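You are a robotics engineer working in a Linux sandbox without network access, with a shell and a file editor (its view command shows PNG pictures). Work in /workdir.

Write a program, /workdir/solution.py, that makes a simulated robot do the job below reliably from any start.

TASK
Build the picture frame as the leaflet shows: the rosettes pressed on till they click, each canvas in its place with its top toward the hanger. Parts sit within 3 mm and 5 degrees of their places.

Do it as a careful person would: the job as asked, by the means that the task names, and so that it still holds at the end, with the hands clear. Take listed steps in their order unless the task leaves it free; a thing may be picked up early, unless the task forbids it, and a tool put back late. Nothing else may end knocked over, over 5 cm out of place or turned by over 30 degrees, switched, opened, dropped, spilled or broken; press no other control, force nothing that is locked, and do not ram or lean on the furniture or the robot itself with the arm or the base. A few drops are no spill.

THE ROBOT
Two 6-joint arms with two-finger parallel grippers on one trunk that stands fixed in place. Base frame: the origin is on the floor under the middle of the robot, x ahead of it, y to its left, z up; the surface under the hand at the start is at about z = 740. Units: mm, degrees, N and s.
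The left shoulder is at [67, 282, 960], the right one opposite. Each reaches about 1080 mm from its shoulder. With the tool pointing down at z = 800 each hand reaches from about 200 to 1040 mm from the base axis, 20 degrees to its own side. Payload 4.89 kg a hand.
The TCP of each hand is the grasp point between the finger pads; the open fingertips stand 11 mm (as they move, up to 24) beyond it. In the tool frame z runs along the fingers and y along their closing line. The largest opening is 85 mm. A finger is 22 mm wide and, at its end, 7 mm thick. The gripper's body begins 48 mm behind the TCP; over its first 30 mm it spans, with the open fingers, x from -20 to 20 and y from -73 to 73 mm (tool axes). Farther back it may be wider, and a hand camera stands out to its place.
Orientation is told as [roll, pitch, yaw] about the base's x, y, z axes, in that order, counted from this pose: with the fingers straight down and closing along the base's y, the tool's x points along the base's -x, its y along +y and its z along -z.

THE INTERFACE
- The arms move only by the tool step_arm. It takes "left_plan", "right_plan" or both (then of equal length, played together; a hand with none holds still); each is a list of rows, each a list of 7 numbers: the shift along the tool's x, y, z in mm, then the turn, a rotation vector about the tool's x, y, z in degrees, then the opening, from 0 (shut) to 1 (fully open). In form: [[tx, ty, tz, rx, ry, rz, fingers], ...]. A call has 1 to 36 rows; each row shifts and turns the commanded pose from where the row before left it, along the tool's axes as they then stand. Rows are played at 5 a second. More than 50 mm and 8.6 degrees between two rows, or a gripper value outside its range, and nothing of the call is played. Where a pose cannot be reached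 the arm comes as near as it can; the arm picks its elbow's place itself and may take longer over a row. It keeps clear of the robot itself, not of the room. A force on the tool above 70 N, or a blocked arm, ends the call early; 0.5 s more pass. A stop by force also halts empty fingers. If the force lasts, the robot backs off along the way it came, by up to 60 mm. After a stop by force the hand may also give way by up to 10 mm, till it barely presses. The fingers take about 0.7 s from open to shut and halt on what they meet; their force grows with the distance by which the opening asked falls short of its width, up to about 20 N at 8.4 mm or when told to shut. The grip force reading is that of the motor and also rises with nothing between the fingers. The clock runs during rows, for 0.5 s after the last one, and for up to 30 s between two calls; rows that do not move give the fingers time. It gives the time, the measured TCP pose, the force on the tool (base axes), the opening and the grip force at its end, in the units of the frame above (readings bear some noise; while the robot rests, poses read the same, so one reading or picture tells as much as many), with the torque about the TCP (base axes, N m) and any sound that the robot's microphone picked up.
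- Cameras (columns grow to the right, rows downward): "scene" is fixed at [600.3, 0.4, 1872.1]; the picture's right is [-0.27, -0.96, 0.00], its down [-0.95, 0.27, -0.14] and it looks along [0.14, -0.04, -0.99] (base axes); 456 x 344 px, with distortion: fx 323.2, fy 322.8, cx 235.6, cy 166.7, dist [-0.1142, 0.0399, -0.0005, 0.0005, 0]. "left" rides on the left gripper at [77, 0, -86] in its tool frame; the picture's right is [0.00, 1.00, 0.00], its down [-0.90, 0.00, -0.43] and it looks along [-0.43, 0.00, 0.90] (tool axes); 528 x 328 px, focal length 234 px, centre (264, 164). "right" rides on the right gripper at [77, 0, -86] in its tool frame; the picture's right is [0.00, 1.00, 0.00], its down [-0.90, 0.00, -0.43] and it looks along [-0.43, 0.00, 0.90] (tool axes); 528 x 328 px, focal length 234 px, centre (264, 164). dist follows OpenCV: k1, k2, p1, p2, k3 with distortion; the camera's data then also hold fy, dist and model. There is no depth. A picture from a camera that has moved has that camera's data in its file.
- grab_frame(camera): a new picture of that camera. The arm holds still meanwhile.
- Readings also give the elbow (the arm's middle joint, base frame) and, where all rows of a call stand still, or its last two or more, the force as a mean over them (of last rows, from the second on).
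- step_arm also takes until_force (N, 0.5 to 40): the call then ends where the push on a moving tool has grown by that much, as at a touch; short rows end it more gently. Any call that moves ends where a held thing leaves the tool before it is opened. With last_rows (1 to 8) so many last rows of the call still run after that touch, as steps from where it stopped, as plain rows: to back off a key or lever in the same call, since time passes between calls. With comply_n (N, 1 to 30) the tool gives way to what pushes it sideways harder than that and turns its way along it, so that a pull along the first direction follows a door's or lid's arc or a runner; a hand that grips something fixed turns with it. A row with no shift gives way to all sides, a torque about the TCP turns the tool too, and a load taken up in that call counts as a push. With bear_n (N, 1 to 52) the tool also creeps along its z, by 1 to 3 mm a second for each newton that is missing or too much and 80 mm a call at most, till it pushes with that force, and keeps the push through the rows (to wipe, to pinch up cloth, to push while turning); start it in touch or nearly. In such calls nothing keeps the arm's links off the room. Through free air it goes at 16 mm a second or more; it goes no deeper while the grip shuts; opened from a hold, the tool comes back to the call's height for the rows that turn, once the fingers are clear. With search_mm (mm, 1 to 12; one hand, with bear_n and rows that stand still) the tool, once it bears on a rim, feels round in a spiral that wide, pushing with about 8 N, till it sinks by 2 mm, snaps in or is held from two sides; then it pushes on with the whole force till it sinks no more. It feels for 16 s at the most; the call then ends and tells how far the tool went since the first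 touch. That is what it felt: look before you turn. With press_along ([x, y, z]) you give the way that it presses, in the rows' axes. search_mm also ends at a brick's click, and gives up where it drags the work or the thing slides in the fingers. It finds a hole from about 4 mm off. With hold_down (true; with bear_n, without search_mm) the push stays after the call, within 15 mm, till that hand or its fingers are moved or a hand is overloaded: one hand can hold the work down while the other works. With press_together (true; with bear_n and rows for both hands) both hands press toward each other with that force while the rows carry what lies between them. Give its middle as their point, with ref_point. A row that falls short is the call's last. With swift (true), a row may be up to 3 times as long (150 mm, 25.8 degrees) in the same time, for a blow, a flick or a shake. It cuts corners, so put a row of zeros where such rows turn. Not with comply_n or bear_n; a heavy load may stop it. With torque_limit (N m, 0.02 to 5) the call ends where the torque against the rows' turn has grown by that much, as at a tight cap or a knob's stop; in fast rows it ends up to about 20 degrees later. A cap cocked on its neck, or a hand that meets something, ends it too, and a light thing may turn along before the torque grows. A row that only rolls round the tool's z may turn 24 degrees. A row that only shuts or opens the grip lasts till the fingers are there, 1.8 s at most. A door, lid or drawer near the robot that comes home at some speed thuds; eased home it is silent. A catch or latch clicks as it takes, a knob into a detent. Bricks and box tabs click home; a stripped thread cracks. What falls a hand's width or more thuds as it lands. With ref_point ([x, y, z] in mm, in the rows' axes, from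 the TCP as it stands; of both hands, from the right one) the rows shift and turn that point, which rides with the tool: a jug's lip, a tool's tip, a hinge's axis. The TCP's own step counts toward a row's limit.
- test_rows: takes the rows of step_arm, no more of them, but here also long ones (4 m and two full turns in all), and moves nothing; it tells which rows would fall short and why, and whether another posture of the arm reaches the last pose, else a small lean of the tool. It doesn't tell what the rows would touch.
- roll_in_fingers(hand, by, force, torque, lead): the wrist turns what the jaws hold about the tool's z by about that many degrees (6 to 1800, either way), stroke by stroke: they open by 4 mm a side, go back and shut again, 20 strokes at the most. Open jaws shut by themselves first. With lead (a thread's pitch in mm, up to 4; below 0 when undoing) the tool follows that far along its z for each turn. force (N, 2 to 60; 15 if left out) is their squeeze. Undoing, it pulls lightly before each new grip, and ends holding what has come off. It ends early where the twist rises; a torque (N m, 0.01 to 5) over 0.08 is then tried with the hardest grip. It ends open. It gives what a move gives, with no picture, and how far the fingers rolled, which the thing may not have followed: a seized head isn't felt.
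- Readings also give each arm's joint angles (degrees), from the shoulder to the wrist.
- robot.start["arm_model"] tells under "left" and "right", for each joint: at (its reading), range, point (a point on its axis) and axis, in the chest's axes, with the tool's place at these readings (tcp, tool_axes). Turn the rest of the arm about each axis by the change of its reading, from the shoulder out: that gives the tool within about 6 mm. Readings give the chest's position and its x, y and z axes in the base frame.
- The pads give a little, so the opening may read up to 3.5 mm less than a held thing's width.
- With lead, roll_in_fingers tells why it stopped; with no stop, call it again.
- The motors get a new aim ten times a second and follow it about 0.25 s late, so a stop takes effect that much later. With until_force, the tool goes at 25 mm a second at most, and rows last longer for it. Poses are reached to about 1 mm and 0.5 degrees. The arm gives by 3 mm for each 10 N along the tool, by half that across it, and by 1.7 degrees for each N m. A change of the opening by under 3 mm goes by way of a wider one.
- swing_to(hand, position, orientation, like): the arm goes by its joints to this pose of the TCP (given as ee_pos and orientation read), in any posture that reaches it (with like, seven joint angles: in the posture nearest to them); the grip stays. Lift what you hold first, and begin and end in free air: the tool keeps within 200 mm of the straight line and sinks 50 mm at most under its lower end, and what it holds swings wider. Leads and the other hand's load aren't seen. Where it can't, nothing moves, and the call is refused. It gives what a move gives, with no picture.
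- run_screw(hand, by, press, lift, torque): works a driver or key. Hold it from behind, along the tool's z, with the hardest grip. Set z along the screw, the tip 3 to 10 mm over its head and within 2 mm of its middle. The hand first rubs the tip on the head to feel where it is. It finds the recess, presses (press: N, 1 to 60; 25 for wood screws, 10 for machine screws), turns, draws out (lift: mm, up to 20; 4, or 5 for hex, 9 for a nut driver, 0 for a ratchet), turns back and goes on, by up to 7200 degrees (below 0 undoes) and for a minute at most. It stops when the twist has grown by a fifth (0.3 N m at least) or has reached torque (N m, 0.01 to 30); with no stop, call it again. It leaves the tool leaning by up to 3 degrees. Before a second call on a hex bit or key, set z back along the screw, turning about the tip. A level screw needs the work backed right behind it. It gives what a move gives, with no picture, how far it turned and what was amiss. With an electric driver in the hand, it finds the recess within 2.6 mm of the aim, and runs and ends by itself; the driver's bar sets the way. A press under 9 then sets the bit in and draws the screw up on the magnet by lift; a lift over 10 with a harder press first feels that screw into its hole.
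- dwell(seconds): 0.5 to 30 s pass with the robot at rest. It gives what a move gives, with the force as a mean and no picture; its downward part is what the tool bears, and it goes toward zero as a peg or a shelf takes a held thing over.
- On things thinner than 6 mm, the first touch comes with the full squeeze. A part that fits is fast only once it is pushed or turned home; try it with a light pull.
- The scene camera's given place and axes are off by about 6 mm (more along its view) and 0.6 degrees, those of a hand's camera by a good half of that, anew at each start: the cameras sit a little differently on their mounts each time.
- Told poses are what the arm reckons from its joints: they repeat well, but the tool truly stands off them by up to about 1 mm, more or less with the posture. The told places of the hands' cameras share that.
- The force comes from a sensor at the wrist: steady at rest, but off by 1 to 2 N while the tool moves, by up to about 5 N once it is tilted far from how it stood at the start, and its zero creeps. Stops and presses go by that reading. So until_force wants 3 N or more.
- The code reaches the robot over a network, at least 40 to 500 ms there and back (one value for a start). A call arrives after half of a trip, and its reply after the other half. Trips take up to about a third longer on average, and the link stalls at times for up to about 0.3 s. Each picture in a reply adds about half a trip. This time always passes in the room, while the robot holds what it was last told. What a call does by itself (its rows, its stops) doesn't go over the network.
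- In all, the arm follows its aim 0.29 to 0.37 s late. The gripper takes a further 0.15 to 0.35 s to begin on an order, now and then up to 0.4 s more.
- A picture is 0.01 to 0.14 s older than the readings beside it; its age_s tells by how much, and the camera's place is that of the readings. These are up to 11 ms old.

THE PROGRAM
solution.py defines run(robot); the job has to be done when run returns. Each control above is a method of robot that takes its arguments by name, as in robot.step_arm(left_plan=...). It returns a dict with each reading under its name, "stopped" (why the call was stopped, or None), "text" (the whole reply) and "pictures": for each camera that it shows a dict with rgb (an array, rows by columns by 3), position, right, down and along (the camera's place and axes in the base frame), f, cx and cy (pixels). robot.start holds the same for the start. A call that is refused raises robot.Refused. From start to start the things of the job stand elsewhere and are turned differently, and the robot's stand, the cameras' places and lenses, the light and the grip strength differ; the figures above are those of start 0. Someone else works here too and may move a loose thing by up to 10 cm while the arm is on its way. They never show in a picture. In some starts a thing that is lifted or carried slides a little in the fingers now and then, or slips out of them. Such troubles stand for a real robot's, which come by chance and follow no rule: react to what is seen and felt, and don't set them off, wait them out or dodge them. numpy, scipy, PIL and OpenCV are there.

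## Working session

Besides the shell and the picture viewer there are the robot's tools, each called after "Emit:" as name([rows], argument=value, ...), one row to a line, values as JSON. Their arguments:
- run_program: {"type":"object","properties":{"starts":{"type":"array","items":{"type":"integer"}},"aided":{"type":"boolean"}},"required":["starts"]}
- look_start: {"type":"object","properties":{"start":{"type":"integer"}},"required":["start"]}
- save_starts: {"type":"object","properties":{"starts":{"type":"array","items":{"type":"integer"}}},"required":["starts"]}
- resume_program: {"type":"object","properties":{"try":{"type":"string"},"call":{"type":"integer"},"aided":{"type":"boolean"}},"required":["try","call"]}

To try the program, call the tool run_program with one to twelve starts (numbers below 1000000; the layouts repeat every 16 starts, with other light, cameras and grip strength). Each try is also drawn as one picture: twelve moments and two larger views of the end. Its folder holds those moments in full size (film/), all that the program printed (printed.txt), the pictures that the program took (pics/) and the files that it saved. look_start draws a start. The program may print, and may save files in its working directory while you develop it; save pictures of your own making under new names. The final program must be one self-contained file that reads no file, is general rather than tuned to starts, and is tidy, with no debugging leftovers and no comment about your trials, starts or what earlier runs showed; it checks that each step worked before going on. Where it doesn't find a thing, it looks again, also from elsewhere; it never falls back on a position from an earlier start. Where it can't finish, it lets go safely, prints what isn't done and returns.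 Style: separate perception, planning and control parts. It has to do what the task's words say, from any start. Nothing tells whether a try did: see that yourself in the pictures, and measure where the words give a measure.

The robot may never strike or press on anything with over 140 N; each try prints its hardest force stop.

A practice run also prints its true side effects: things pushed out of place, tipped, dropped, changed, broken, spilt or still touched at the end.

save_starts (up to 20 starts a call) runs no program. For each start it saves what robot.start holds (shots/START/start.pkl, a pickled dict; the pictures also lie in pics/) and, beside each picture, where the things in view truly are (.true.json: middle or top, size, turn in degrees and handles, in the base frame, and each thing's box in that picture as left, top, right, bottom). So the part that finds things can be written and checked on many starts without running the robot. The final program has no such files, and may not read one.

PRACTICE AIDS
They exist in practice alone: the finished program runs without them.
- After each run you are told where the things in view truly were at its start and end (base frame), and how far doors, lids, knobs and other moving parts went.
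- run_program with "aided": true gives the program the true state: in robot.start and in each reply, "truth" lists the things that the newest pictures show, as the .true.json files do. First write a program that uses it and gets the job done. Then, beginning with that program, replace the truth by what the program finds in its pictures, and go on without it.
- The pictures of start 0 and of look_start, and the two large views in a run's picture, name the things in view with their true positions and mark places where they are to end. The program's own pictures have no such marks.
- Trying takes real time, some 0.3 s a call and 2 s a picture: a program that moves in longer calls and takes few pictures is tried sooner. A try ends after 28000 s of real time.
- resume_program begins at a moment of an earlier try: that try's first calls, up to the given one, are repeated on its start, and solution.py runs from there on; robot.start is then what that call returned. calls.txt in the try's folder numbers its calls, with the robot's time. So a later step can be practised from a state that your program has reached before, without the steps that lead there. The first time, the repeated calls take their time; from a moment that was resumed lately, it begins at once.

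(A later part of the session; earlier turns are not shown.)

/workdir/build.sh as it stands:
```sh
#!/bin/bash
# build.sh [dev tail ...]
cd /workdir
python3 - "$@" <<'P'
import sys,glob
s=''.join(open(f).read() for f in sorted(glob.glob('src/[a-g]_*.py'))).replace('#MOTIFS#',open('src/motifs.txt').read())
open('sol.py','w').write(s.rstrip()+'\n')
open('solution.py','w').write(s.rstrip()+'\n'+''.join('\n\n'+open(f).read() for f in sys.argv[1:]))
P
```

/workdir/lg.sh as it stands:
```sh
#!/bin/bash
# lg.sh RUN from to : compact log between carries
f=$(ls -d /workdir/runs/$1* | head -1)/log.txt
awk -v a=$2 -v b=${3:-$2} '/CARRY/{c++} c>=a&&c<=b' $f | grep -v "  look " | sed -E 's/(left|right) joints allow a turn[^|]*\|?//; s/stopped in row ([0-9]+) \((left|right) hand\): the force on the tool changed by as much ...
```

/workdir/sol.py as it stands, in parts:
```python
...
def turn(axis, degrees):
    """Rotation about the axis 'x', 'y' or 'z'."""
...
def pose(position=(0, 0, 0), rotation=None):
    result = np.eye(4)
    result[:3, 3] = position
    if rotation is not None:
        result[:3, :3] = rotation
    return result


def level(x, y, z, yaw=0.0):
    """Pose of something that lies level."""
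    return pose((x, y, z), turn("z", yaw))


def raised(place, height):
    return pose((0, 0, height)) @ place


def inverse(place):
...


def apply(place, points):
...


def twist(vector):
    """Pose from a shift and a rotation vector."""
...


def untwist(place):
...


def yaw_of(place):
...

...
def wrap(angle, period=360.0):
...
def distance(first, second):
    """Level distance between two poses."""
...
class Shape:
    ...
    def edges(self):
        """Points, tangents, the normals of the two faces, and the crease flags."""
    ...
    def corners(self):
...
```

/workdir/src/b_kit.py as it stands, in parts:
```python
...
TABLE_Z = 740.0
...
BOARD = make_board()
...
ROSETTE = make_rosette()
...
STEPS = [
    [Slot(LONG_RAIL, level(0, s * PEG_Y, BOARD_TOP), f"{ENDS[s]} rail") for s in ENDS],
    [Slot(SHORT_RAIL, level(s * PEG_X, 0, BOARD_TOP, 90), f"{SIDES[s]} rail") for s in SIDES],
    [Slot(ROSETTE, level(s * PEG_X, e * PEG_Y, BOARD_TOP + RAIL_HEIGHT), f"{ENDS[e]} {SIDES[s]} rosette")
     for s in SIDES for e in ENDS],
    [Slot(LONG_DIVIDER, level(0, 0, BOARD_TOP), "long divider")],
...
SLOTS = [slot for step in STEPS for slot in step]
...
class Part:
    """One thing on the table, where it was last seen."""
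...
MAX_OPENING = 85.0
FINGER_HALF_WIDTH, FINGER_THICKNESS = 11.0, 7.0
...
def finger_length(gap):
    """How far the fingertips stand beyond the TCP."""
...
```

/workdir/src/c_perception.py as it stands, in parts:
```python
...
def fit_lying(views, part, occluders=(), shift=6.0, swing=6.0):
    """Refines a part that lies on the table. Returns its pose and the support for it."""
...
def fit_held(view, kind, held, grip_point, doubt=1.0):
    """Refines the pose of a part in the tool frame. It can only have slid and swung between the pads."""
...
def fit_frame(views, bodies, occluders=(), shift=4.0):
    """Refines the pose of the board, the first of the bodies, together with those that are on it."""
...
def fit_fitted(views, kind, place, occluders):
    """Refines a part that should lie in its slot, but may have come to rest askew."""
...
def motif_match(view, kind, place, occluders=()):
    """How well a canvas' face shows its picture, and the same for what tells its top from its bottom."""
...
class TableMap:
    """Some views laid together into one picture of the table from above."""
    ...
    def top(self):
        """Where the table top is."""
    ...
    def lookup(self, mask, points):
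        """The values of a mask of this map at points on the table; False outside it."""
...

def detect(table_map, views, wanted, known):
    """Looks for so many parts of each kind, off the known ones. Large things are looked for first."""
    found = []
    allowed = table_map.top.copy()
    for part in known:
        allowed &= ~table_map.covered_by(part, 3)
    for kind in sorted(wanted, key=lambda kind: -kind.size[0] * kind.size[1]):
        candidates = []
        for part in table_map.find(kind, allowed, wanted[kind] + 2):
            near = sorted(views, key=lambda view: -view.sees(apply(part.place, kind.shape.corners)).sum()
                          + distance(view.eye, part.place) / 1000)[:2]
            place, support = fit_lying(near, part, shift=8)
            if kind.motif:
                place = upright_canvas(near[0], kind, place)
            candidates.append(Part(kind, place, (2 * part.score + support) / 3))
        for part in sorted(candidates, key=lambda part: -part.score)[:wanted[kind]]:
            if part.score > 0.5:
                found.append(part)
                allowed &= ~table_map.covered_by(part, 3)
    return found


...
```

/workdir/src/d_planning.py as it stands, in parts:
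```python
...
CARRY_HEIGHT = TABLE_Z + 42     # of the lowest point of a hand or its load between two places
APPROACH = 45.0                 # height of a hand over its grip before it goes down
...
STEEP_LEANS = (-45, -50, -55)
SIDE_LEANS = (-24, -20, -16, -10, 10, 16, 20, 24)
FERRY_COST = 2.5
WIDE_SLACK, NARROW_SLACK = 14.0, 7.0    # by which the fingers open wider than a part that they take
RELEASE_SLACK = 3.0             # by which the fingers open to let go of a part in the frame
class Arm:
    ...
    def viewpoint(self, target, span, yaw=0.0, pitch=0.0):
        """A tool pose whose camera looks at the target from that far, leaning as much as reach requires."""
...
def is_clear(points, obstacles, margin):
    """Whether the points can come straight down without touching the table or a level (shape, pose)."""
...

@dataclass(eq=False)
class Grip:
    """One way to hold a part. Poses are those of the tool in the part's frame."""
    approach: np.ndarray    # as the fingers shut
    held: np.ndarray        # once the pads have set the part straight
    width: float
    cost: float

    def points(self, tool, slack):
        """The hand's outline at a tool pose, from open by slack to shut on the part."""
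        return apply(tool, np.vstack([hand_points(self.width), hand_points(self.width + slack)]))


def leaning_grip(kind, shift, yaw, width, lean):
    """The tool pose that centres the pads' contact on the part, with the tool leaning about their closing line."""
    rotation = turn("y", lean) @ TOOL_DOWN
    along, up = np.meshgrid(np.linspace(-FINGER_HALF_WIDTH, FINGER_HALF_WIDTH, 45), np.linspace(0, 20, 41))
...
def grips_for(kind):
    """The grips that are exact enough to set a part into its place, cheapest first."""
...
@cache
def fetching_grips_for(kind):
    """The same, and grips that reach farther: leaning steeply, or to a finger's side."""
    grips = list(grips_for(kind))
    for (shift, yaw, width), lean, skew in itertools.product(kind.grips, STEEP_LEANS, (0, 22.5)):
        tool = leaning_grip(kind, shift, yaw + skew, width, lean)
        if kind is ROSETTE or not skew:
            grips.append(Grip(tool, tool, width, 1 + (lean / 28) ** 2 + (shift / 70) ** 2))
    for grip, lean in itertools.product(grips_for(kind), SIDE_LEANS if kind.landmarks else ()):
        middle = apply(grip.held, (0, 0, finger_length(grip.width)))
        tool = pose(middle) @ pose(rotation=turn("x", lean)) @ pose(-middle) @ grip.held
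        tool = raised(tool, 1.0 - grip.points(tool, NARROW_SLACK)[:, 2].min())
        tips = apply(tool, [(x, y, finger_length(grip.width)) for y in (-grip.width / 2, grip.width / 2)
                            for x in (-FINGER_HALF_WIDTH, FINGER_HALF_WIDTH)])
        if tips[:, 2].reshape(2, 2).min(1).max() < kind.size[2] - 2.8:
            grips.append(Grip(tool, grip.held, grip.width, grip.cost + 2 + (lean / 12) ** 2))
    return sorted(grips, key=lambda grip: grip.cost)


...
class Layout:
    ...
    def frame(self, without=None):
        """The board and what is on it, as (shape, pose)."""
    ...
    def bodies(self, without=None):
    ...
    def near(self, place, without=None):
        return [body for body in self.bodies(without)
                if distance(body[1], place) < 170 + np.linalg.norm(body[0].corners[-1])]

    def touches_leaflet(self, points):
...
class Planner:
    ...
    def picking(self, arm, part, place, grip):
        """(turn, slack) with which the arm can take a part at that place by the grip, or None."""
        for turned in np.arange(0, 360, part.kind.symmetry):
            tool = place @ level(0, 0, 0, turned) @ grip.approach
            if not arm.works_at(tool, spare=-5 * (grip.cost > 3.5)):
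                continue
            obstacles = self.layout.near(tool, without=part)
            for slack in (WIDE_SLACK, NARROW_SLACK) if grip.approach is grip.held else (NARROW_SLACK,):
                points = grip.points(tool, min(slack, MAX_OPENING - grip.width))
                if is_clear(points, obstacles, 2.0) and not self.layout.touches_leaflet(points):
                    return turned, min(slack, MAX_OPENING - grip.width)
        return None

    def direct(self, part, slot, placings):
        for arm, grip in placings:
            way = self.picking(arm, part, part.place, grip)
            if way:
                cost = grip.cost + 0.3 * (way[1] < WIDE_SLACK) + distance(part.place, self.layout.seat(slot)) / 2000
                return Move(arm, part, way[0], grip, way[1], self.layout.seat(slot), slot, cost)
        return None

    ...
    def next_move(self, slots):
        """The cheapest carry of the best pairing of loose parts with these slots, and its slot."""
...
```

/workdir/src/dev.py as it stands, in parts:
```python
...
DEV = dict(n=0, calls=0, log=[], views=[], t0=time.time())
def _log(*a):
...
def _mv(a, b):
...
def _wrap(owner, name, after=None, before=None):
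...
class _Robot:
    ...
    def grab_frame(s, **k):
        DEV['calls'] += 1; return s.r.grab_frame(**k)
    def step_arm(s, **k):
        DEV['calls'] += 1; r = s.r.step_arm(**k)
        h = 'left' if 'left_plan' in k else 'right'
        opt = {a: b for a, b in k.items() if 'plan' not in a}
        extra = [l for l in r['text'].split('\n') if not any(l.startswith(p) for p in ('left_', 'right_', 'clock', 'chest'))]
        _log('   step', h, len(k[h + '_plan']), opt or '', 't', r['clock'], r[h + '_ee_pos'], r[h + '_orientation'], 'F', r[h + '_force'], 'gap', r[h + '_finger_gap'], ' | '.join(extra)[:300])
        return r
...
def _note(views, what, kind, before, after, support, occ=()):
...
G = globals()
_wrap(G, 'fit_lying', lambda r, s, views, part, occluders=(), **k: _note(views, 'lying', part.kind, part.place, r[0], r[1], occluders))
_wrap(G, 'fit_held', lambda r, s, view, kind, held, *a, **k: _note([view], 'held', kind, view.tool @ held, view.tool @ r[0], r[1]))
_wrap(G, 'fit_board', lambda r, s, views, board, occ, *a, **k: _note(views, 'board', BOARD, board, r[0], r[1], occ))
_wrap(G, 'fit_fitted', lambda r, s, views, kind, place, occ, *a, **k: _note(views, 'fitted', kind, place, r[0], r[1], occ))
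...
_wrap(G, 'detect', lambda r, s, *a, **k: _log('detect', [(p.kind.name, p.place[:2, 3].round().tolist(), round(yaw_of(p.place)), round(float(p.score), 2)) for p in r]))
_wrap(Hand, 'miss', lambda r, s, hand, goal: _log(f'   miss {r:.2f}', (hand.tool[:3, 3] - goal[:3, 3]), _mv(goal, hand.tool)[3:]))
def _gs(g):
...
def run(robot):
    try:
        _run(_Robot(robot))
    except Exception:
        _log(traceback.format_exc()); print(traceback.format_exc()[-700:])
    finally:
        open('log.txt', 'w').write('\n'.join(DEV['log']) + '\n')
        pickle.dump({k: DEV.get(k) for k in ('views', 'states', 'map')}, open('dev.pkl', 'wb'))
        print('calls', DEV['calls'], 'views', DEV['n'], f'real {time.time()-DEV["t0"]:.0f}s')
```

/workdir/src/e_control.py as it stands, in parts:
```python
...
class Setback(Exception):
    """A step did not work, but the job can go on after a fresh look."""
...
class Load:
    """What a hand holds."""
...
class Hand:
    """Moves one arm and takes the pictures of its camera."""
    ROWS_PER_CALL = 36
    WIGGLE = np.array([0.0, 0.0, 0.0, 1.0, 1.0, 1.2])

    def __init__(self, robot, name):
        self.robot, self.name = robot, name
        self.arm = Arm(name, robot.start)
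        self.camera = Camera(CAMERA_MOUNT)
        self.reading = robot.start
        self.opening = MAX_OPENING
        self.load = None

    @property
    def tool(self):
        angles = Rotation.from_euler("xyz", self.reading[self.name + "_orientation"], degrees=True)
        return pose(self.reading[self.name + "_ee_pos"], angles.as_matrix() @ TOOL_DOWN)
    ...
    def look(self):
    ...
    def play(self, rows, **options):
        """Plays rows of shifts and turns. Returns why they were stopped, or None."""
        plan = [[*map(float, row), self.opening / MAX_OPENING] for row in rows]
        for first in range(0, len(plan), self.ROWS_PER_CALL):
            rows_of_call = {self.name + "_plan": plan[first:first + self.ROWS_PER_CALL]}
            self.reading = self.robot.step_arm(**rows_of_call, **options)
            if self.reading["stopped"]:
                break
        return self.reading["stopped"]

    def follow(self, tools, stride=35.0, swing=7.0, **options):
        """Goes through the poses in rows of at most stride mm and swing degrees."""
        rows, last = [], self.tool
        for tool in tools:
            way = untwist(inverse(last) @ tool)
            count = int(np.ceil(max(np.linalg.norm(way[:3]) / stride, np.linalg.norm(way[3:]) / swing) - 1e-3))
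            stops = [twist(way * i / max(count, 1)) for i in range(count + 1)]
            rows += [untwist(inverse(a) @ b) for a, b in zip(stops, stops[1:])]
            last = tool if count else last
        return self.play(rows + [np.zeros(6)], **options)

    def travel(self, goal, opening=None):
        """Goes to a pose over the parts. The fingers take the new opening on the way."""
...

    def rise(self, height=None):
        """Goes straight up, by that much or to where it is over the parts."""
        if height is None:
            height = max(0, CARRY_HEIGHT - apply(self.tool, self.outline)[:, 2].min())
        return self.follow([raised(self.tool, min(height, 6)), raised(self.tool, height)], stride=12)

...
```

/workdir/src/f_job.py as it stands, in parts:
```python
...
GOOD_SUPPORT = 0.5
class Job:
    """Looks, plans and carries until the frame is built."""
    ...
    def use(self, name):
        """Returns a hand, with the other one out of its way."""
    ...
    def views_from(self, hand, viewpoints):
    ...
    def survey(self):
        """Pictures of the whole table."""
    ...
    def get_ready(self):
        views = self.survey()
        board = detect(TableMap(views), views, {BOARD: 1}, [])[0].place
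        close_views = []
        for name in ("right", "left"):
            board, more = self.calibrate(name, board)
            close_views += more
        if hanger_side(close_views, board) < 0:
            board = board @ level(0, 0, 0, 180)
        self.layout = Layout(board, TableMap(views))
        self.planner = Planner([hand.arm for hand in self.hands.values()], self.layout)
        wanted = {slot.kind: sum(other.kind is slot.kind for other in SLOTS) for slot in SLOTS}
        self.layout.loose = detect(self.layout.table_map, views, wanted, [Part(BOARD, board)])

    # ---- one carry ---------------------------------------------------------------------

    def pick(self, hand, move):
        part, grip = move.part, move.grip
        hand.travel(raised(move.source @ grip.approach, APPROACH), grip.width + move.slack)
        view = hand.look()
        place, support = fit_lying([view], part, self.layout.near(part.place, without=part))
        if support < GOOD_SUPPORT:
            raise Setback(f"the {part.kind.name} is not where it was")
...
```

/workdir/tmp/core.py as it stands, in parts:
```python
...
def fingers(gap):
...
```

```bash
cd /workdir && python3 - <<'P'
s=open('src/d_planning.py').read()
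s=s.replace('''    width: float
    cost: float

    def points''','''    width: float
    cost: float
    slacks: tuple = (WIDE_SLACK, NARROW_SLACK)

    def points''')
a=s.index("@cache\ndef fetching_grips_for"); b=s.index("@dataclass(eq=False)\nclass Move")
s=s[:a]+'''def steep_grips(kind):
    for (shift, yaw, width), lean in itertools.product(kind.grips, STEEP_LEANS):
        for skew in (0, kind.symmetry / 2) if kind is ROSETTE else (0,):
            tool = leaning_grip(kind, shift, yaw + skew, width, lean)
            yield Grip(tool, tool, width, 1 + (lean / 28) ** 2 + (shift / 70) ** 2)


def turned_about_tips(grip, rotation):
    tips = pose(apply(grip.held, (0, 0, finger_length(grip.width))))
    return tips @ pose(rotation=rotation) @ inverse(tips) @ grip.held


def sideways_grips(kind):
    """The tool leans to a finger's side; the pads tip the bar as they shut."""
    for grip, lean in itertools.product(grips_for(kind), SIDE_LEANS):
        tool = turned_about_tips(grip, turn("x", lean))
        tool = raised(tool, 1.0 - grip.points(tool, NARROW_SLACK)[:, 2].min())
        tips = apply(tool, [(x, y, finger_length(grip.width)) for y in (-grip.width / 2, grip.width / 2)
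                            for x in (-FINGER_HALF_WIDTH, FINGER_HALF_WIDTH)])
        if tips[:, 2].reshape(2, 2).min(1).max() < kind.size[2] - 2.8:
            yield Grip(tool, grip.held, grip.width, grip.cost + 2 + (lean / 12) ** 2, (NARROW_SLACK,))


def skew_grips(kind):
    """The tool stands askew; the pads swing the bar round on the table as they shut."""
    for grip, skew in itertools.product(grips_for(kind), SKEWS):
        angle = np.radians(abs(skew))
        slack = round(grip.width * (1 / np.cos(angle) - 1) + 2 * FINGER_HALF_WIDTH * np.tan(angle) + WIDE_SLACK)
        if grip.held[2, 2] > -0.85:
            yield Grip(turned_about_tips(grip, turn("z", skew)), grip.held, grip.width,
                       grip.cost + 5 + (skew / 15) ** 2, (slack,))


@cache
def fetching_grips_for(kind):
    """The exact grips and rougher ones that reach farther, cheapest first."""
    grips = [*grips_for(kind), *steep_grips(kind)]
    if kind.landmarks:
        grips += [*sideways_grips(kind), *skew_grips(kind)]
    return sorted(grips, key=lambda grip: grip.cost)


'''+s[b:]
s=s.replace("FERRY_COST = 2.5\n","SKEWS = (-32, -24, -16, 16, 24, 32)\nFERRY_COST = 2.0\n")
a=s.index("            obstacles = self.layout.near(tool, without=part)"); b=s.index("    def direct(self")
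s=s[:a]+'''            obstacles = self.layout.near(tool, without=part)
            for slack in np.minimum(grip.slacks, MAX_OPENING - grip.width):
                points = grip.points(tool, slack)
                if grip.approach is not grip.held:
                    swept = apply(tool @ inverse(grip.held), part.kind.shape.edges[0])
                    points = np.vstack([points, np.maximum(swept, (-np.inf, -np.inf, TABLE_Z + 1))])
                if is_clear(points, obstacles, 2.0) and not self.layout.touches_leaflet(points):
                    return turned, slack
        return None

'''+s[b:]
s=s.replace("if distance(body[1], place) < 170 + ","if distance(body[1], place) < 230 + ")
open('src/d_planning.py','w').write(s)

s=open('src/e_control.py').read()
s=s.replace('''    WIGGLE = np.array([0.0, 0.0, 0.0, 1.0, 1.0, 1.2])
''','')
s=s.replace("return self.play(rows + [np.zeros(6)], **options)","return self.play(rows or [np.zeros(6)], **options)")
s=s.replace('''            self.reading = self.robot.step_arm(**rows_of_call, **options)
''','''            self.reading = self.robot.step_arm(**rows_of_call, **options)
            self.clicked |= "snap" in self.reading["text"] or "click" in self.reading["text"]
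''').replace('''        self.load = None

    @property
    def tool''','''        self.load = None
        self.clicked = False

    @property
    def tool''')
a=s.index("    def rise(self")
s=s[:a]+'''    def rise(self, least=0.0):
        """Goes straight up until it is over the parts."""
        height = max(least, CARRY_HEIGHT - apply(self.tool, self.outline)[:, 2].min())
        if height > 0:
            self.follow([raised(self.tool, min(height, 5)), raised(self.tool, height)], stride=14)

    def set_opening(self, opening):
        self.opening = float(np.clip(opening, 0, MAX_OPENING))
        self.play([np.zeros(6)])

    def lower(self, height, force=5.0, stride=2.0):
        """Goes straight down to that height of the TCP. Returns whether it got there without a touch."""
        return not self.follow([raised(self.tool, height - self.tool[2, 3])], stride=stride, until_force=force)

    def feel_for_seat(self, force):
        """Bears down and feels round in a spiral until the load sinks in."""
        self.play([np.zeros(6)] * 4, bear_n=force, search_mm=4, press_along=[float(v) for v in -self.tool[2, :3]])

    def miss(self, goal):
        """How the middle of the load stands off where it would at the goal, and its ends by its yaw."""
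        now, wanted = self.tool @ self.load.held, goal @ self.load.held
        swing = np.radians(wrap(yaw_of(now) - yaw_of(wanted)))
        return now[:3, 3] - wanted[:3, 3], abs(swing) * self.load.kind.size[0] / 2

    def settle(self, goal):
        """Works the load onto its goal. The joints stick, so each try swings those that have to move."""
        for attempt in range(7):
            shift, swing = self.miss(goal)
            tolerance = 0.4 + 0.04 * attempt
            if swing > tolerance:
                aim = self.tool @ twist(untwist(inverse(self.tool) @ goal) * 0.8)
                loosen = pose() if attempt % 2 else twist((0, 0, 0, 0, 0, 1.2))
            elif np.hypot(*shift[:2]) + swing / 2 > 1.1 * tolerance:
                aim, loosen = pose(-0.8 * shift) @ self.tool, pose()
            else:
                return
            self.follow([pose((0, 1.5, 3)) @ aim @ loosen, raised(aim, 1.5), aim])


'''
s=s.replace("loosen = pose() if attempt % 2 else twist((0, 0, 0, 0, 0, 1.2))","loosen = twist((0, 0, 0, 0, 0, 1.2))")
open('src/e_control.py','w').write(s)

s=open('src/f_job.py').read()
a=s.index("    # ---- one carry")
s=s[:a]+'''    def wanted(self):
        """How many parts of each kind are neither in the frame nor known to lie somewhere."""
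        needed = [slot.kind for slot in SLOTS if slot not in self.layout.fitted]
        counts = {kind: needed.count(kind) - sum(part.kind is kind for part in self.layout.loose) for kind in needed}
        return {kind: count for kind, count in counts.items() if count > 0}

    def look_for_parts(self, views, low=None, high=None):
        layout = self.layout
        table_map = TableMap(views) if low is None else TableMap(views, low, high)
        layout.loose += detect(table_map, views, self.wanted(), [Part(BOARD, layout.board), *layout.loose],
                               layout.table_map)

    def look_near(self, hand, place):
        """Looks for the missing parts round a place, from two sides if need be."""
        views = []
        for yaw in (0, 70 * hand.arm.side):
            views += self.views_from(hand, [hand.arm.viewpoint(np.r_[place[:2, 3], TABLE_Z], 330, yaw)])
            if views:
                self.look_for_parts(views, place[:2, 3] - 280, place[:2, 3] + 280)
            if not self.wanted():
                return

    # ---- one carry ---------------------------------------------------------------------

    def sight_part(self, hand, part, shift):
        """Checks that a part lies where it was, and refines its place."""
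        view = hand.look()
        place, support = fit_lying([view], part, self.layout.near(part.place, without=part), shift)
        if support < GOOD_SUPPORT:
            self.layout.loose.remove(part)
            raise Setback(f"the {part.kind.name} is not where it was")
        part.place = place
        if part.kind.motif:
            match, upright = motif_match(view, part.kind, place)
            if upright < 0:
                part.place = place @ level(0, 0, 0, 180)
                raise Setback(f"the {part.kind.name} lies the other way up")

    def pick(self, hand, move):
        part, grip = move.part, move.grip
        hand.travel(raised(move.source @ grip.approach, APPROACH), grip.width + move.slack)
        self.sight_part(hand, part, 6)
        goal = move.source @ grip.approach
        hand.follow([raised(goal, 28)], stride=10)
        hand.follow([goal], stride=5, until_force=8)
        self.sight_part(hand, part, 3)
        if abs(hand.tool[2, 3] - goal[2, 3]) > 2.5 or distance(hand.tool, move.source @ grip.approach) > 3.5:
            raise Setback(f"the fingers did not get round the {part.kind.name}")
        hand.load = Load.taken(part.kind, grip, inverse(hand.tool) @ move.source)
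        hand.set_opening(0)
        self.layout.loose.remove(part)
        if not hand.is_holding:
            hand.load = None
            hand.set_opening(grip.width + move.slack)
            raise Setback(f"the fingers missed the {part.kind.name}")
        hand.rise()

    def let_go(self, hand, slack):
        hand.set_opening(hand.load.width + slack)
        hand.load = None
        hand.rise(30)

    def sight_load(self, hand):
        """Looks how the load sits in the fingers."""
        load = hand.load
        if not hand.is_holding:
            raise Setback(f"the {load.kind.name} has left the fingers")
        view = hand.look()
        fits = []
        for doubt in (1, 2, 4):
            held, support = fit_held(view, load.kind, load.held, load.grip_point, doubt)
            fits.append((support - 0.02 * doubt, held))
            if support > 0.7:
                break
        support, held = max(fits, key=lambda fit: fit[0])
        if support > 0.35:
            load.held = held
        return view

    def sight_frame(self, view, occluders):
        board, support = fit_frame([view], self.layout.frame(), occluders)
        if support < 0.35:
            raise Setback("the board is not where it was")
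        self.layout.board = board

    def aim_at_slot(self, hand, slot):
        """The tool pose that seats the load, from one picture of both the load and the frame."""
        view = self.sight_load(hand)
        self.sight_frame(view, [(slot.kind.shape, view.tool @ hand.load.held)])
        return self.layout.seat(slot) @ inverse(hand.load.held)

    def put_down(self, hand, spot):
        """Sets the load on the table."""
        kind = hand.load.kind
        hand.travel(raised(spot, CARRY_HEIGHT - TABLE_Z) @ inverse(hand.load.held))
        self.sight_load(hand)
        goal = spot @ inverse(hand.load.held)
        hand.follow([raised(goal, 25)], stride=10)
        if hand.lower(goal[2, 3] + 4, 6, stride=5):
            hand.lower(goal[2, 3] - 1.5, 4)
        self.layout.loose.append(Part(kind, spot))
        self.let_go(hand, NARROW_SLACK)

    def height_over_seat(self, hand, slot):
        """How high the highest corner of the load's underside stands over its seat."""
        underside = slot.kind.shape.corners[::2]
        return apply(inverse(self.layout.seat(slot)) @ hand.tool @ hand.load.held, underside)[:, 2].max()

    def insert(self, hand, slot):
        """Takes the load to its slot and sets it in."""
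        kind = slot.kind
        seat = self.layout.seat(slot)
        hand.travel(raised(seat, CARRY_HEIGHT - seat[2, 3]) @ inverse(hand.load.held))
        for _ in range(4):
            goal = self.aim_at_slot(hand, slot)
            entry = raised(goal, kind.entry_height + 3)
            hand.follow([entry], stride=8, until_force=8) if False else hand.follow([entry], stride=8)
            hand.settle(entry)
            hand.clicked = False
            hand.lower(goal[2, 3] + (kind.release_height or -1.5))
            if self.height_over_seat(hand, slot) > kind.release_height + 2.5 and hand.is_holding:
                hand.feel_for_seat(10)
            if kind is ROSETTE:
                if not hand.clicked and self.height_over_seat(hand, slot) < 4:
                    hand.lower(goal[2, 3] - 10, 20, stride=1)
                if hand.clicked:
                    return
            self.sight_load(hand)
            if self.height_over_seat(hand, slot) < kind.release_height + 2.5:
                return
            hand.rise()
        raise Setback(f"the {slot.label} does not go in")

    def verify(self, hand, slot):
        """Looks whether the part that was let go sits in its slot."""
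        view, layout = hand.look(), self.layout
        self.sight_frame(view, [(slot.kind.shape, layout.seat(slot))])
        place, support = fit_fitted([view], slot.kind, layout.seat(slot), layout.frame())
        layout.fitted[slot] = inverse(layout.board) @ place

    def carry(self, move):
        hand = self.use(move.arm.name)
        self.pick(hand, move)
        if move.slot is None:
            self.put_down(hand, move.target)
            return
        self.insert(hand, move.slot)
        self.let_go(hand, RELEASE_SLACK if move.slot.kind.motif else NARROW_SLACK)
        self.verify(hand, move.slot)

    def recover(self, hand):
        """Empties the hand and looks for what went missing."""
        place = hand.tool
        if hand.is_holding:
            raise RuntimeError("still holding")
        hand.load = None
        hand.rise()
        if self.wanted():
            self.look_near(hand, place)

    def build(self):
        for step in STEPS:
            for _ in range(2 * len(step) + 4):
                slots = [slot for slot in step if slot not in self.layout.fitted]
                if not slots:
                    break
                if any(slot.kind in self.wanted() for slot in slots):
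                    self.look_for_parts(self.survey())
                move, slot = self.planner.next_move(slots)
                if move is None:
                    return
                try:
                    self.carry(move)
                except Setback as setback:
                    print(setback)
                    self.recover(self.hands[move.arm.name])
            else:
                return


def run(robot):
    job = Job(robot)
    job.get_ready()
    job.build()
    for hand in job.hands.values():
        hand.travel(hand.arm.rest, MAX_OPENING)
'''
s=s.replace("hand.follow([entry], stride=8, until_force=8) if False else hand.follow([entry], stride=8)","hand.follow([entry], stride=8)")
s=s.replace('''        wanted = {slot.kind: sum(other.kind is slot.kind for other in SLOTS) for slot in SLOTS}
        self.layout.loose = detect(self.layout.table_map, views, wanted, [Part(BOARD, board)])
''','''        self.look_for_parts(views)
''')
open('src/f_job.py','w').write(s)

s=open('src/e_control.py').read()
s=s.replace('''    width: float

    @property
    def grip_point''','''    width: float

    @classmethod
    def taken(cls, kind, grip, place):
        """The load once the pads have centred and straightened a part at that place in the tool frame."""
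        pinched = np.array([apply(grip.held, (0, 0, finger_length(grip.width)))[0], 0, kind.size[2] / 2])
        middle = apply(place, pinched) * (1, 0, 1)
        return cls(kind, pose(middle, grip.held[:3, :3].T) @ pose(-pinched), grip.width)

    @property
    def grip_point''')
open('src/e_control.py','w').write(s)

s=open('src/c_perception.py').read()
s=s.replace('''def detect(table_map, views, wanted, known):
    """Looks for so many parts of each kind, off the known ones. Large things are looked for first."""
    found = []
    allowed = table_map.top.copy()
''','''def detect(table_map, views, wanted, known, whole_map=None):
    """Looks for so many parts of each kind, off the known ones. Large things are looked for first."""
    found = []
    whole_map = whole_map or table_map
    allowed = table_map.seen & whole_map.lookup(whole_map.top, table_map.points.reshape(-1, 3)).reshape(table_map.seen.shape)
''')
open('src/c_perception.py','w').write(s)

s=open('src/dev.py').read()
s=s.replace("_wrap(G, 'fit_board', lambda r, s, views, board, occ, *a, **k: _note(views, 'board', BOARD, board, r[0], r[1], occ))",
"_wrap(G, 'fit_frame', lambda r, s, views, bodies, occ=(), *a, **k: _note(views, 'board', BOARD, bodies[0][1], r[0], r[1], list(occ) + bodies[1:]))")
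s=s.replace("lambda r, s, views, part, occluders=(), **k:","lambda r, s, views, part, occluders=(), *a, **k:")
s=s.replace("""_log(f'   miss {r:.2f}', (hand.tool[:3, 3] - goal[:3, 3]), _mv(goal, hand.tool)[3:]))""","""_log('   miss', r[0], f'{r[1]:.2f}'))
_wrap(Job, 'height_over_seat', lambda r, s, *a: _log(f'   height {r:.1f}'))
_wrap(G, 'motif_match', lambda r, s, view, kind, *a, **k: _log('   motif', kind.name, np.array(r)))""")
s=s.replace("DEV['calls'] += 1; return s.r.grab_frame(**k)","DEV['calls'] += 1; t = time.time(); r = s.r.grab_frame(**k); DEV['tp'] = DEV.get('tp', 0) + time.time() - t; return r")
s=s.replace("DEV['calls'] += 1; r = s.r.step_arm(**k)","DEV['calls'] += 1; t = time.time(); r = s.r.step_arm(**k); DEV['ts'] = DEV.get('ts', 0) + time.time() - t")
s=s.replace("""f'real {time.time()-DEV["t0"]:.0f}s')
""","""f'real {time.time()-DEV["t0"]:.0f}s')
""",1)
s=s.replace("""'views', DEV['n'], f'real {time.time()-DEV["t0"]:.0f}s')""","""'views', DEV['n'], f'real {time.time()-DEV["t0"]:.0f}s (steps {DEV.get("ts",0):.0f} pics {DEV.get("tp",0):.0f} cpu {time.process_time():.0f})')""")
open('src/dev.py','w').write(s)
P
./build.sh src/dev.py && python3 -c "import solution" && time python3 tmp/t2.py 0 1 4 7 14
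```

```text
0 7s LR:lx-41/l7 LR:rx88/l37! SR:rx0/l0 SR:rx-18/l-15 R:rx0/l0 R:rx0/l-7 (ros x0/l0) (ros x2/l-15) *LD:lx-60/l-22/r21! LD:rx-1/l7 SD:rx-21/l0 SD:rx-28/l0 har:lx0/l0 cat:lx3/l-15 hil:lx0/l-15/w70 *pop:lx0/l0 pop:rx0/l0 *sun:lx3/l-15 sun:rx-2/l7 *pal:lx-0/l-15/w70 pal:rx-5/l22
1 5s LR:lx-41/l7 LR:lx-48/l-15 SR:rx0/l0 SR:rx2/l-15 R:lx0/l0 *R:rx8/l-45 R:rx0/l0 (ros x0/l0) (ros x0/l0) *LD:rx-88/l37 LD:rx0/l0 SD:rx-21/l0 SD:rx-21/l0 hil:lx0/l0 pop:lx0/l0 har:lx0/l0 pal:lx2/l-7 cat:lx0/l0 sun:lx0/l-15/w70
4 6s LR:lx-41/l7 LR:rx-41/l7 SR:rx0/l0 *SR:rx0/l0/r-16! SR:rx0/l0 R:rx0/l0 R:rx1/l-7 (ros x0/l0) (ros x1/l-7) *LD:lx-87/l45 LD:rx0/l0 SD:rx-21/l0 SD:rx-21/l0 har:lx0/l0 pal:rx0/l0 hil:lx2/l-7 cat:lx2/l-7 pop:lx0/l-22/w70 *sun:lx-0/l7/w70 sun:rx0/l0
7 5s LR:lx-41/l7 LR:rx48/l-15 SR:rx0/l0 *SR:rx-8/l45 SR:lx0/l0 R:rx0/l0 R:rx0/l0 (ros x0/l0) (ros x1/l-7) *LD:rx-60/l-22/r-16! LD:rx0/l0 SD:rx-21/l0 SD:rx-20/l-7 har:lx0/l0 cat:lx0/l0 pal:rx-2/l-7 hil:lx2/l-7 pop:lx3/l-15 sun:lx0/l-30/w70
14 6s LR:lx-41/l7 LR:lx-50/l0 SR:rx0/l0 SR:lx1/l-7 R:rx0/l0 R:rx0/l-7 (ros x0/l0) (ros x0/l0) *LD:lx0/l0/r-10! LD:lx0/l0 SD:lx-21/l0 *SD:lx-23/l-22/r21! SD:lx-21/l0 har:lx0/l0 pal:lx0/l0 hil:lx0/l0 pop:lx0/l0 cat:lx0/l0 sun:lx0/l0
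real	0m30.189s
user	0m28.454s
sys	0m0.405s
```

```bash
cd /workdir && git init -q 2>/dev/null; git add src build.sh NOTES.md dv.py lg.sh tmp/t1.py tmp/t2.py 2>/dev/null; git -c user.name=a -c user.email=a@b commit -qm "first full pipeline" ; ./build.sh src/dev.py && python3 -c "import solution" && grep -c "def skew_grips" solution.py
```

```text
1bash: git: command not found
```

Emit:
run_program(starts=[9,0,7,15])

```text
start 9: the program ran to its end; ended at 738 s after 389 calls; force stops 0; side effects: gallery sunflowers is still touched; picture: runs/011_start9/film.png
truly, at the start (base frame, mm): backing board middle [853.0, 56.0, 754.0], turned -90.0 degrees; long frame rail middle [650.0, 17.0, 747.0], turned 78.0 degrees; short frame rail middle [753.0, -433.0, 747.0], turned 136.0 degrees; long frame rail middle [729.0, 43.0, 747.0], turned -88.0 degrees; short frame rail middle [939.0, -177.0, 747.0], turned 8.0 degrees; long divider middle [918.0, -115.0, 746.0], turned -177.0 degrees; short divider middle [837.0, -317.0, 746.0], turned 4.0 degrees; short divider middle [681.0, -297.0, 746.0], turned -1.0 degrees; small hill canvas middle [824.0, 299.0, 749.0], turned 41.0 degrees; small palm canvas middle [678.0, 239.0, 749.0], turned -100.0 degrees; small sunflower canvas middle [698.0, 377.0, 749.0], turned -55.0 degrees; small harbour canvas middle [973.0, 246.0, 749.0], turned -160.0 degrees; small cat canvas middle [993.0, 397.0, 749.0], turned -141.0 degrees; small poppy canvas middle [759.0, 494.0, 749.0], turned -123.0 degrees; corner rosette middle [819.0, -200.0, 747.0], turned -41.0 degrees; corner rosette middle [930.0, -315.0, 747.0], turned 167.0 degrees
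truly, at the end (base frame, mm): backing board middle [845.0, 60.0, 754.0], turned -90.0 degrees; long frame rail middle [902.0, 60.0, 755.0], turned -90.0 degrees; short frame rail middle [834.0, -68.0, 755.0], turned 0.0 degrees; long frame rail middle [766.0, 60.0, 755.0], turned 90.0 degrees; short frame rail middle [834.0, 188.0, 755.0], turned 0.0 degrees; long divider middle [834.0, 61.0, 754.0], turned -90.0 degrees; short divider middle [835.0, 21.0, 754.0], turned 0.0 degrees; small palm canvas middle [866.0, 62.0, 760.0], turned -90.0 degrees; small sunflower canvas middle [865.0, -19.0, 792.0], turned -90.0 degrees; small harbour canvas middle [973.0, 246.0, 749.0], turned -160.0 degrees; small cat canvas middle [803.0, 61.0, 760.0], turned -89.0 degrees; small poppy canvas middle [805.0, -18.0, 760.0], turned -89.0 degrees; corner rosette middle [767.0, -68.0, 769.0], turned -135.0 degrees; corner rosette middle [903.0, -67.0, 769.0], turned 91.0 degrees; leaflet middle [1157.0, 82.0, 873.0], turned -93.0 degrees
the palm canvas is not where it was
the palm canvas lies the other way up
the palm canvas lies the other way up
the sunflower canvas does not go in
.slot)
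    ~~~~~~~~~~~^^^^^^^^^^^^^^^^^
  File "solution.py", line 1612, in insert
    raise Setback(f"the {slot.label} does not go in")
<run_path>.Setback: the sunflower canvas does not go in

During handling of the above exception, another exception occurred:

Traceback (most recent call last):
  File "solution.py", line 1734, in run
    _run(_Robot(robot))
    ~~~~^^^^^^^^^^^^^^^
  File "solution.py", line 1664, in run
    job.build()
    ~~~~~~~~~^^
  File "solution.py", line 1656, in build
    self.recover(self.hands[move.arm.name])
    ~~~~~~~~~~~~^^^^^^^^^^^^^^^^^^^^^^^^^^^
  File "solution.py", line 1635, in recover
    raise RuntimeError("still holding")
RuntimeError: still holding

calls 389 views 118 real 1271s (steps 1094 pics 126 cpu 40)

start 0: the program ran to its end; ended at 498 s after 245 calls; force stops 0; side effects: gallery spine is still touched; picture: runs/011_start0/film.png
truly, at the start (base frame, mm): backing board middle [906.0, -50.0, 754.0], turned -90.0 degrees; long frame rail middle [715.0, -81.0, 747.0], turned -85.0 degrees; short frame rail middle [936.0, -232.0, 747.0], turned 2.0 degrees; long frame rail middle [782.0, -15.0, 747.0], turned -89.0 degrees; short frame rail middle [917.0, -326.0, 747.0], turned -41.0 degrees; long divider middle [1041.0, 38.0, 746.0], turned -86.0 degrees; short divider middle [751.0, -367.0, 746.0], turned -122.0 degrees; short divider middle [716.0, -512.0, 746.0], turned 74.0 degrees; small hill canvas middle [751.0, 299.0, 749.0], turned -105.0 degrees; small palm canvas middle [982.0, 162.0, 749.0], turned 88.0 degrees; small sunflower canvas middle [1008.0, 365.0, 749.0], turned -40.0 degrees; small harbour canvas middle [726.0, 188.0, 749.0], turned 136.0 degrees; small cat canvas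 middle [867.0, 262.0, 749.0], turned 4.0 degrees; small poppy canvas middle [891.0, 165.0, 749.0], turned 132.0 degrees; corner rosette middle [787.0, -267.0, 747.0], turned -52.0 degrees; corner rosette middle [975.0, -495.0, 747.0], turned 52.0 degrees
truly, at the end (base frame, mm): backing board middle [903.0, -46.0, 754.0], turned -90.0 degrees; long frame rail middle [825.0, -46.0, 755.0], turned 90.0 degrees; short frame rail middle [892.0, 82.0, 755.0], turned 0.0 degrees; long frame rail middle [960.0, -46.0, 755.0], turned -90.0 degrees; short frame rail middle [893.0, -174.0, 755.0], turned -180.0 degrees; long divider middle [893.0, -47.0, 788.0], turned -90.0 degrees; short divider middle [751.0, -367.0, 746.0], turned -122.0 degrees; short divider middle [716.0, -512.0, 746.0], turned 74.0 degrees; small hill canvas middle [751.0, 299.0, 749.0], turned -105.0 degrees; small palm canvas middle [982.0, 162.0, 749.0], turned 88.0 degrees; small sunflower canvas middle [1008.0, 365.0, 749.0], turned -40.0 degrees; small harbour canvas middle [726.0, 188.0, 749.0], turned 136.0 degrees; small cat canvas middle [867.0, 262.0, 749.0], turned 4.0 degrees; small poppy canvas middle [891.0, 165.0, 749.0], turned 132.0 degrees; corner rosette middle [824.0, 81.0, 769.0], turned -135.0 degrees; corner rosette middle [961.0, -173.0, 769.0], turned 134.0 degrees
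the long divider does not go in
move.slot)
    ~~~~~~~~~~~^^^^^^^^^^^^^^^^^
  File "solution.py", line 1612, in insert
    raise Setback(f"the {slot.label} does not go in")
<run_path>.Setback: the long divider does not go in

During handling of the above exception, another exception occurred:

Traceback (most recent call last):
  File "solution.py", line 1734, in run
    _run(_Robot(robot))
    ~~~~^^^^^^^^^^^^^^^
  File "solution.py", line 1664, in run
    job.build()
    ~~~~~~~~~^^
  File "solution.py", line 1656, in build
    self.recover(self.hands[move.arm.name])
    ~~~~~~~~~~~~^^^^^^^^^^^^^^^^^^^^^^^^^^^
  File "solution.py", line 1635, in recover
    raise RuntimeError("still holding")
RuntimeError: still holding

calls 245 views 75 real 828s (steps 708 pics 78 cpu 32)

start 7: the program ran to its end; ended at 552 s after 254 calls; force stops 0; side effects: gallery spine is still touched; picture: runs/011_start7/film.png
truly, at the start (base frame, mm): backing board middle [872.0, -45.0, 754.0], turned -89.0 degrees; long frame rail middle [649.0, -69.0, 747.0], turned -93.0 degrees; short frame rail middle [1044.0, -230.0, 747.0], turned 94.0 degrees; long frame rail middle [734.0, -76.0, 747.0], turned -87.0 degrees; short frame rail middle [708.0, -497.0, 747.0], turned 130.0 degrees; long divider middle [1012.0, -16.0, 746.0], turned -93.0 degrees; short divider middle [1015.0, -404.0, 746.0], turned -152.0 degrees; short divider middle [888.0, -473.0, 746.0], turned 0.0 degrees; small hill canvas middle [852.0, 420.0, 749.0], turned -51.0 degrees; small palm canvas middle [678.0, 151.0, 749.0], turned -142.0 degrees; small sunflower canvas middle [1010.0, 364.0, 749.0], turned -61.0 degrees; small harbour canvas middle [904.0, 197.0, 749.0],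 turned -93.0 degrees; small cat canvas middle [788.0, 318.0, 749.0], turned -120.0 degrees; small poppy canvas middle [800.0, 179.0, 749.0], turned 42.0 degrees; corner rosette middle [909.0, -293.0, 747.0], turned 9.0 degrees; corner rosette middle [710.0, -381.0, 747.0], turned -136.0 degrees
truly, at the end (base frame, mm): backing board middle [866.0, -43.0, 754.0], turned -89.0 degrees; long frame rail middle [788.0, -46.0, 755.0], turned 91.0 degrees; short frame rail middle [853.0, 84.0, 755.0], turned -179.0 degrees; long frame rail middle [923.0, -43.0, 755.0], turned 91.0 degrees; short frame rail middle [858.0, -172.0, 755.0], turned 1.0 degrees; long divider middle [857.0, -45.0, 785.0], turned 91.0 degrees; short divider middle [1015.0, -404.0, 746.0], turned -152.0 degrees; short divider middle [888.0, -473.0, 746.0], turned 0.0 degrees; small hill canvas middle [852.0, 420.0, 749.0], turned -51.0 degrees; small palm canvas middle [678.0, 151.0, 749.0], turned -142.0 degrees; small sunflower canvas middle [1010.0, 364.0, 749.0], turned -61.0 degrees; small harbour canvas middle [904.0, 197.0, 749.0], turned -93.0 degrees; small cat canvas middle [788.0, 318.0, 749.0], turned -120.0 degrees; small poppy canvas middle [800.0, 179.0, 749.0], turned 42.0 degrees; corner rosette middle [926.0, -170.0, 769.0], turned -45.0 degrees; corner rosette middle [790.0, -172.0, 769.0], turned 136.0 degrees
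the rosette is not where it was
the long divider does not go in
move.slot)
    ~~~~~~~~~~~^^^^^^^^^^^^^^^^^
  File "solution.py", line 1612, in insert
    raise Setback(f"the {slot.label} does not go in")
<run_path>.Setback: the long divider does not go in

During handling of the above exception, another exception occurred:

Traceback (most recent call last):
  File "solution.py", line 1734, in run
    _run(_Robot(robot))
    ~~~~^^^^^^^^^^^^^^^
  File "solution.py", line 1664, in run
    job.build()
    ~~~~~~~~~^^
  File "solution.py", line 1656, in build
    self.recover(self.hands[move.arm.name])
    ~~~~~~~~~~~~^^^^^^^^^^^^^^^^^^^^^^^^^^^
  File "solution.py", line 1635, in recover
    raise RuntimeError("still holding")
RuntimeError: still holding

calls 254 views 78 real 829s (steps 706 pics 82 cpu 34)

start 15: the program ran to its end; ended at 525 s after 272 calls; force stops 1, the hardest at 71 N; side effects: gallery rib is still touched; picture: runs/011_start15/film.png
truly, at the start (base frame, mm): backing board middle [850.0, -48.0, 754.0], turned 87.0 degrees; long frame rail middle [667.0, -120.0, 747.0], turned -85.0 degrees; short frame rail middle [806.0, -243.0, 747.0], turned 4.0 degrees; long frame rail middle [721.0, -50.0, 747.0], turned -90.0 degrees; short frame rail middle [823.0, -302.0, 747.0], turned 169.0 degrees; long divider middle [1008.0, -27.0, 746.0], turned -108.0 degrees; short divider middle [886.0, -369.0, 746.0], turned -17.0 degrees; short divider middle [976.0, -278.0, 746.0], turned -51.0 degrees; small hill canvas middle [1047.0, 282.0, 749.0], turned -100.0 degrees; small palm canvas middle [821.0, 176.0, 749.0], turned 176.0 degrees; small sunflower canvas middle [864.0, 382.0, 749.0], turned -44.0 degrees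; small harbour canvas middle [708.0, 353.0, 749.0], turned -110.0 degrees; small cat canvas middle [725.0, 182.0, 749.0], turned -155.0 degrees; small poppy canvas middle [925.0, 240.0, 749.0], turned 133.0 degrees; corner rosette middle [702.0, -299.0, 747.0], turned -136.0 degrees; corner rosette middle [764.0, -374.0, 747.0], turned 25.0 degrees
truly, at the end (base frame, mm): backing board middle [851.0, -36.0, 754.0], turned 85.0 degrees; long frame rail middle [930.0, -43.0, 755.0], turned -95.0 degrees; short frame rail middle [873.0, 91.0, 755.0], turned 175.0 degrees; long frame rail middle [794.0, -32.0, 755.0], turned -95.0 degrees; short frame rail middle [852.0, -164.0, 755.0], turned 175.0 degrees; long divider middle [863.0, -35.0, 771.0], turned -95.0 degrees; short divider middle [834.0, -72.0, 789.0], turned 176.0 degrees; short divider middle [976.0, -278.0, 746.0], turned -51.0 degrees; small hill canvas middle [1047.0, 282.0, 749.0], turned -100.0 degrees; small palm canvas middle [821.0, 176.0, 749.0], turned 176.0 degrees; small sunflower canvas middle [864.0, 382.0, 749.0], turned -44.0 degrees; small harbour canvas middle [708.0, 353.0, 749.0], turned -110.0 degrees; small cat canvas middle [725.0, 182.0, 749.0], turned -155.0 degrees; small poppy canvas middle [925.0, 240.0, 749.0], turned 133.0 degrees; corner rosette middle [939.0, 85.0, 769.0], turned -143.0 degrees; corner rosette middle [784.0, -158.0, 769.0], turned 129.0 degrees
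the left short divider does not go in
lot)
    ~~~~~~~~~~~^^^^^^^^^^^^^^^^^
  File "solution.py", line 1612, in insert
    raise Setback(f"the {slot.label} does not go in")
<run_path>.Setback: the left short divider does not go in

During handling of the above exception, another exception occurred:

Traceback (most recent call last):
  File "solution.py", line 1734, in run
    _run(_Robot(robot))
    ~~~~^^^^^^^^^^^^^^^
  File "solution.py", line 1664, in run
    job.build()
    ~~~~~~~~~^^
  File "solution.py", line 1656, in build
    self.recover(self.hands[move.arm.name])
    ~~~~~~~~~~~~^^^^^^^^^^^^^^^^^^^^^^^^^^^
  File "solution.py", line 1635, in recover
    raise RuntimeError("still holding")
RuntimeError: still holding

calls 272 views 79 real 883s (steps 754 pics 85 cpu 33)
```

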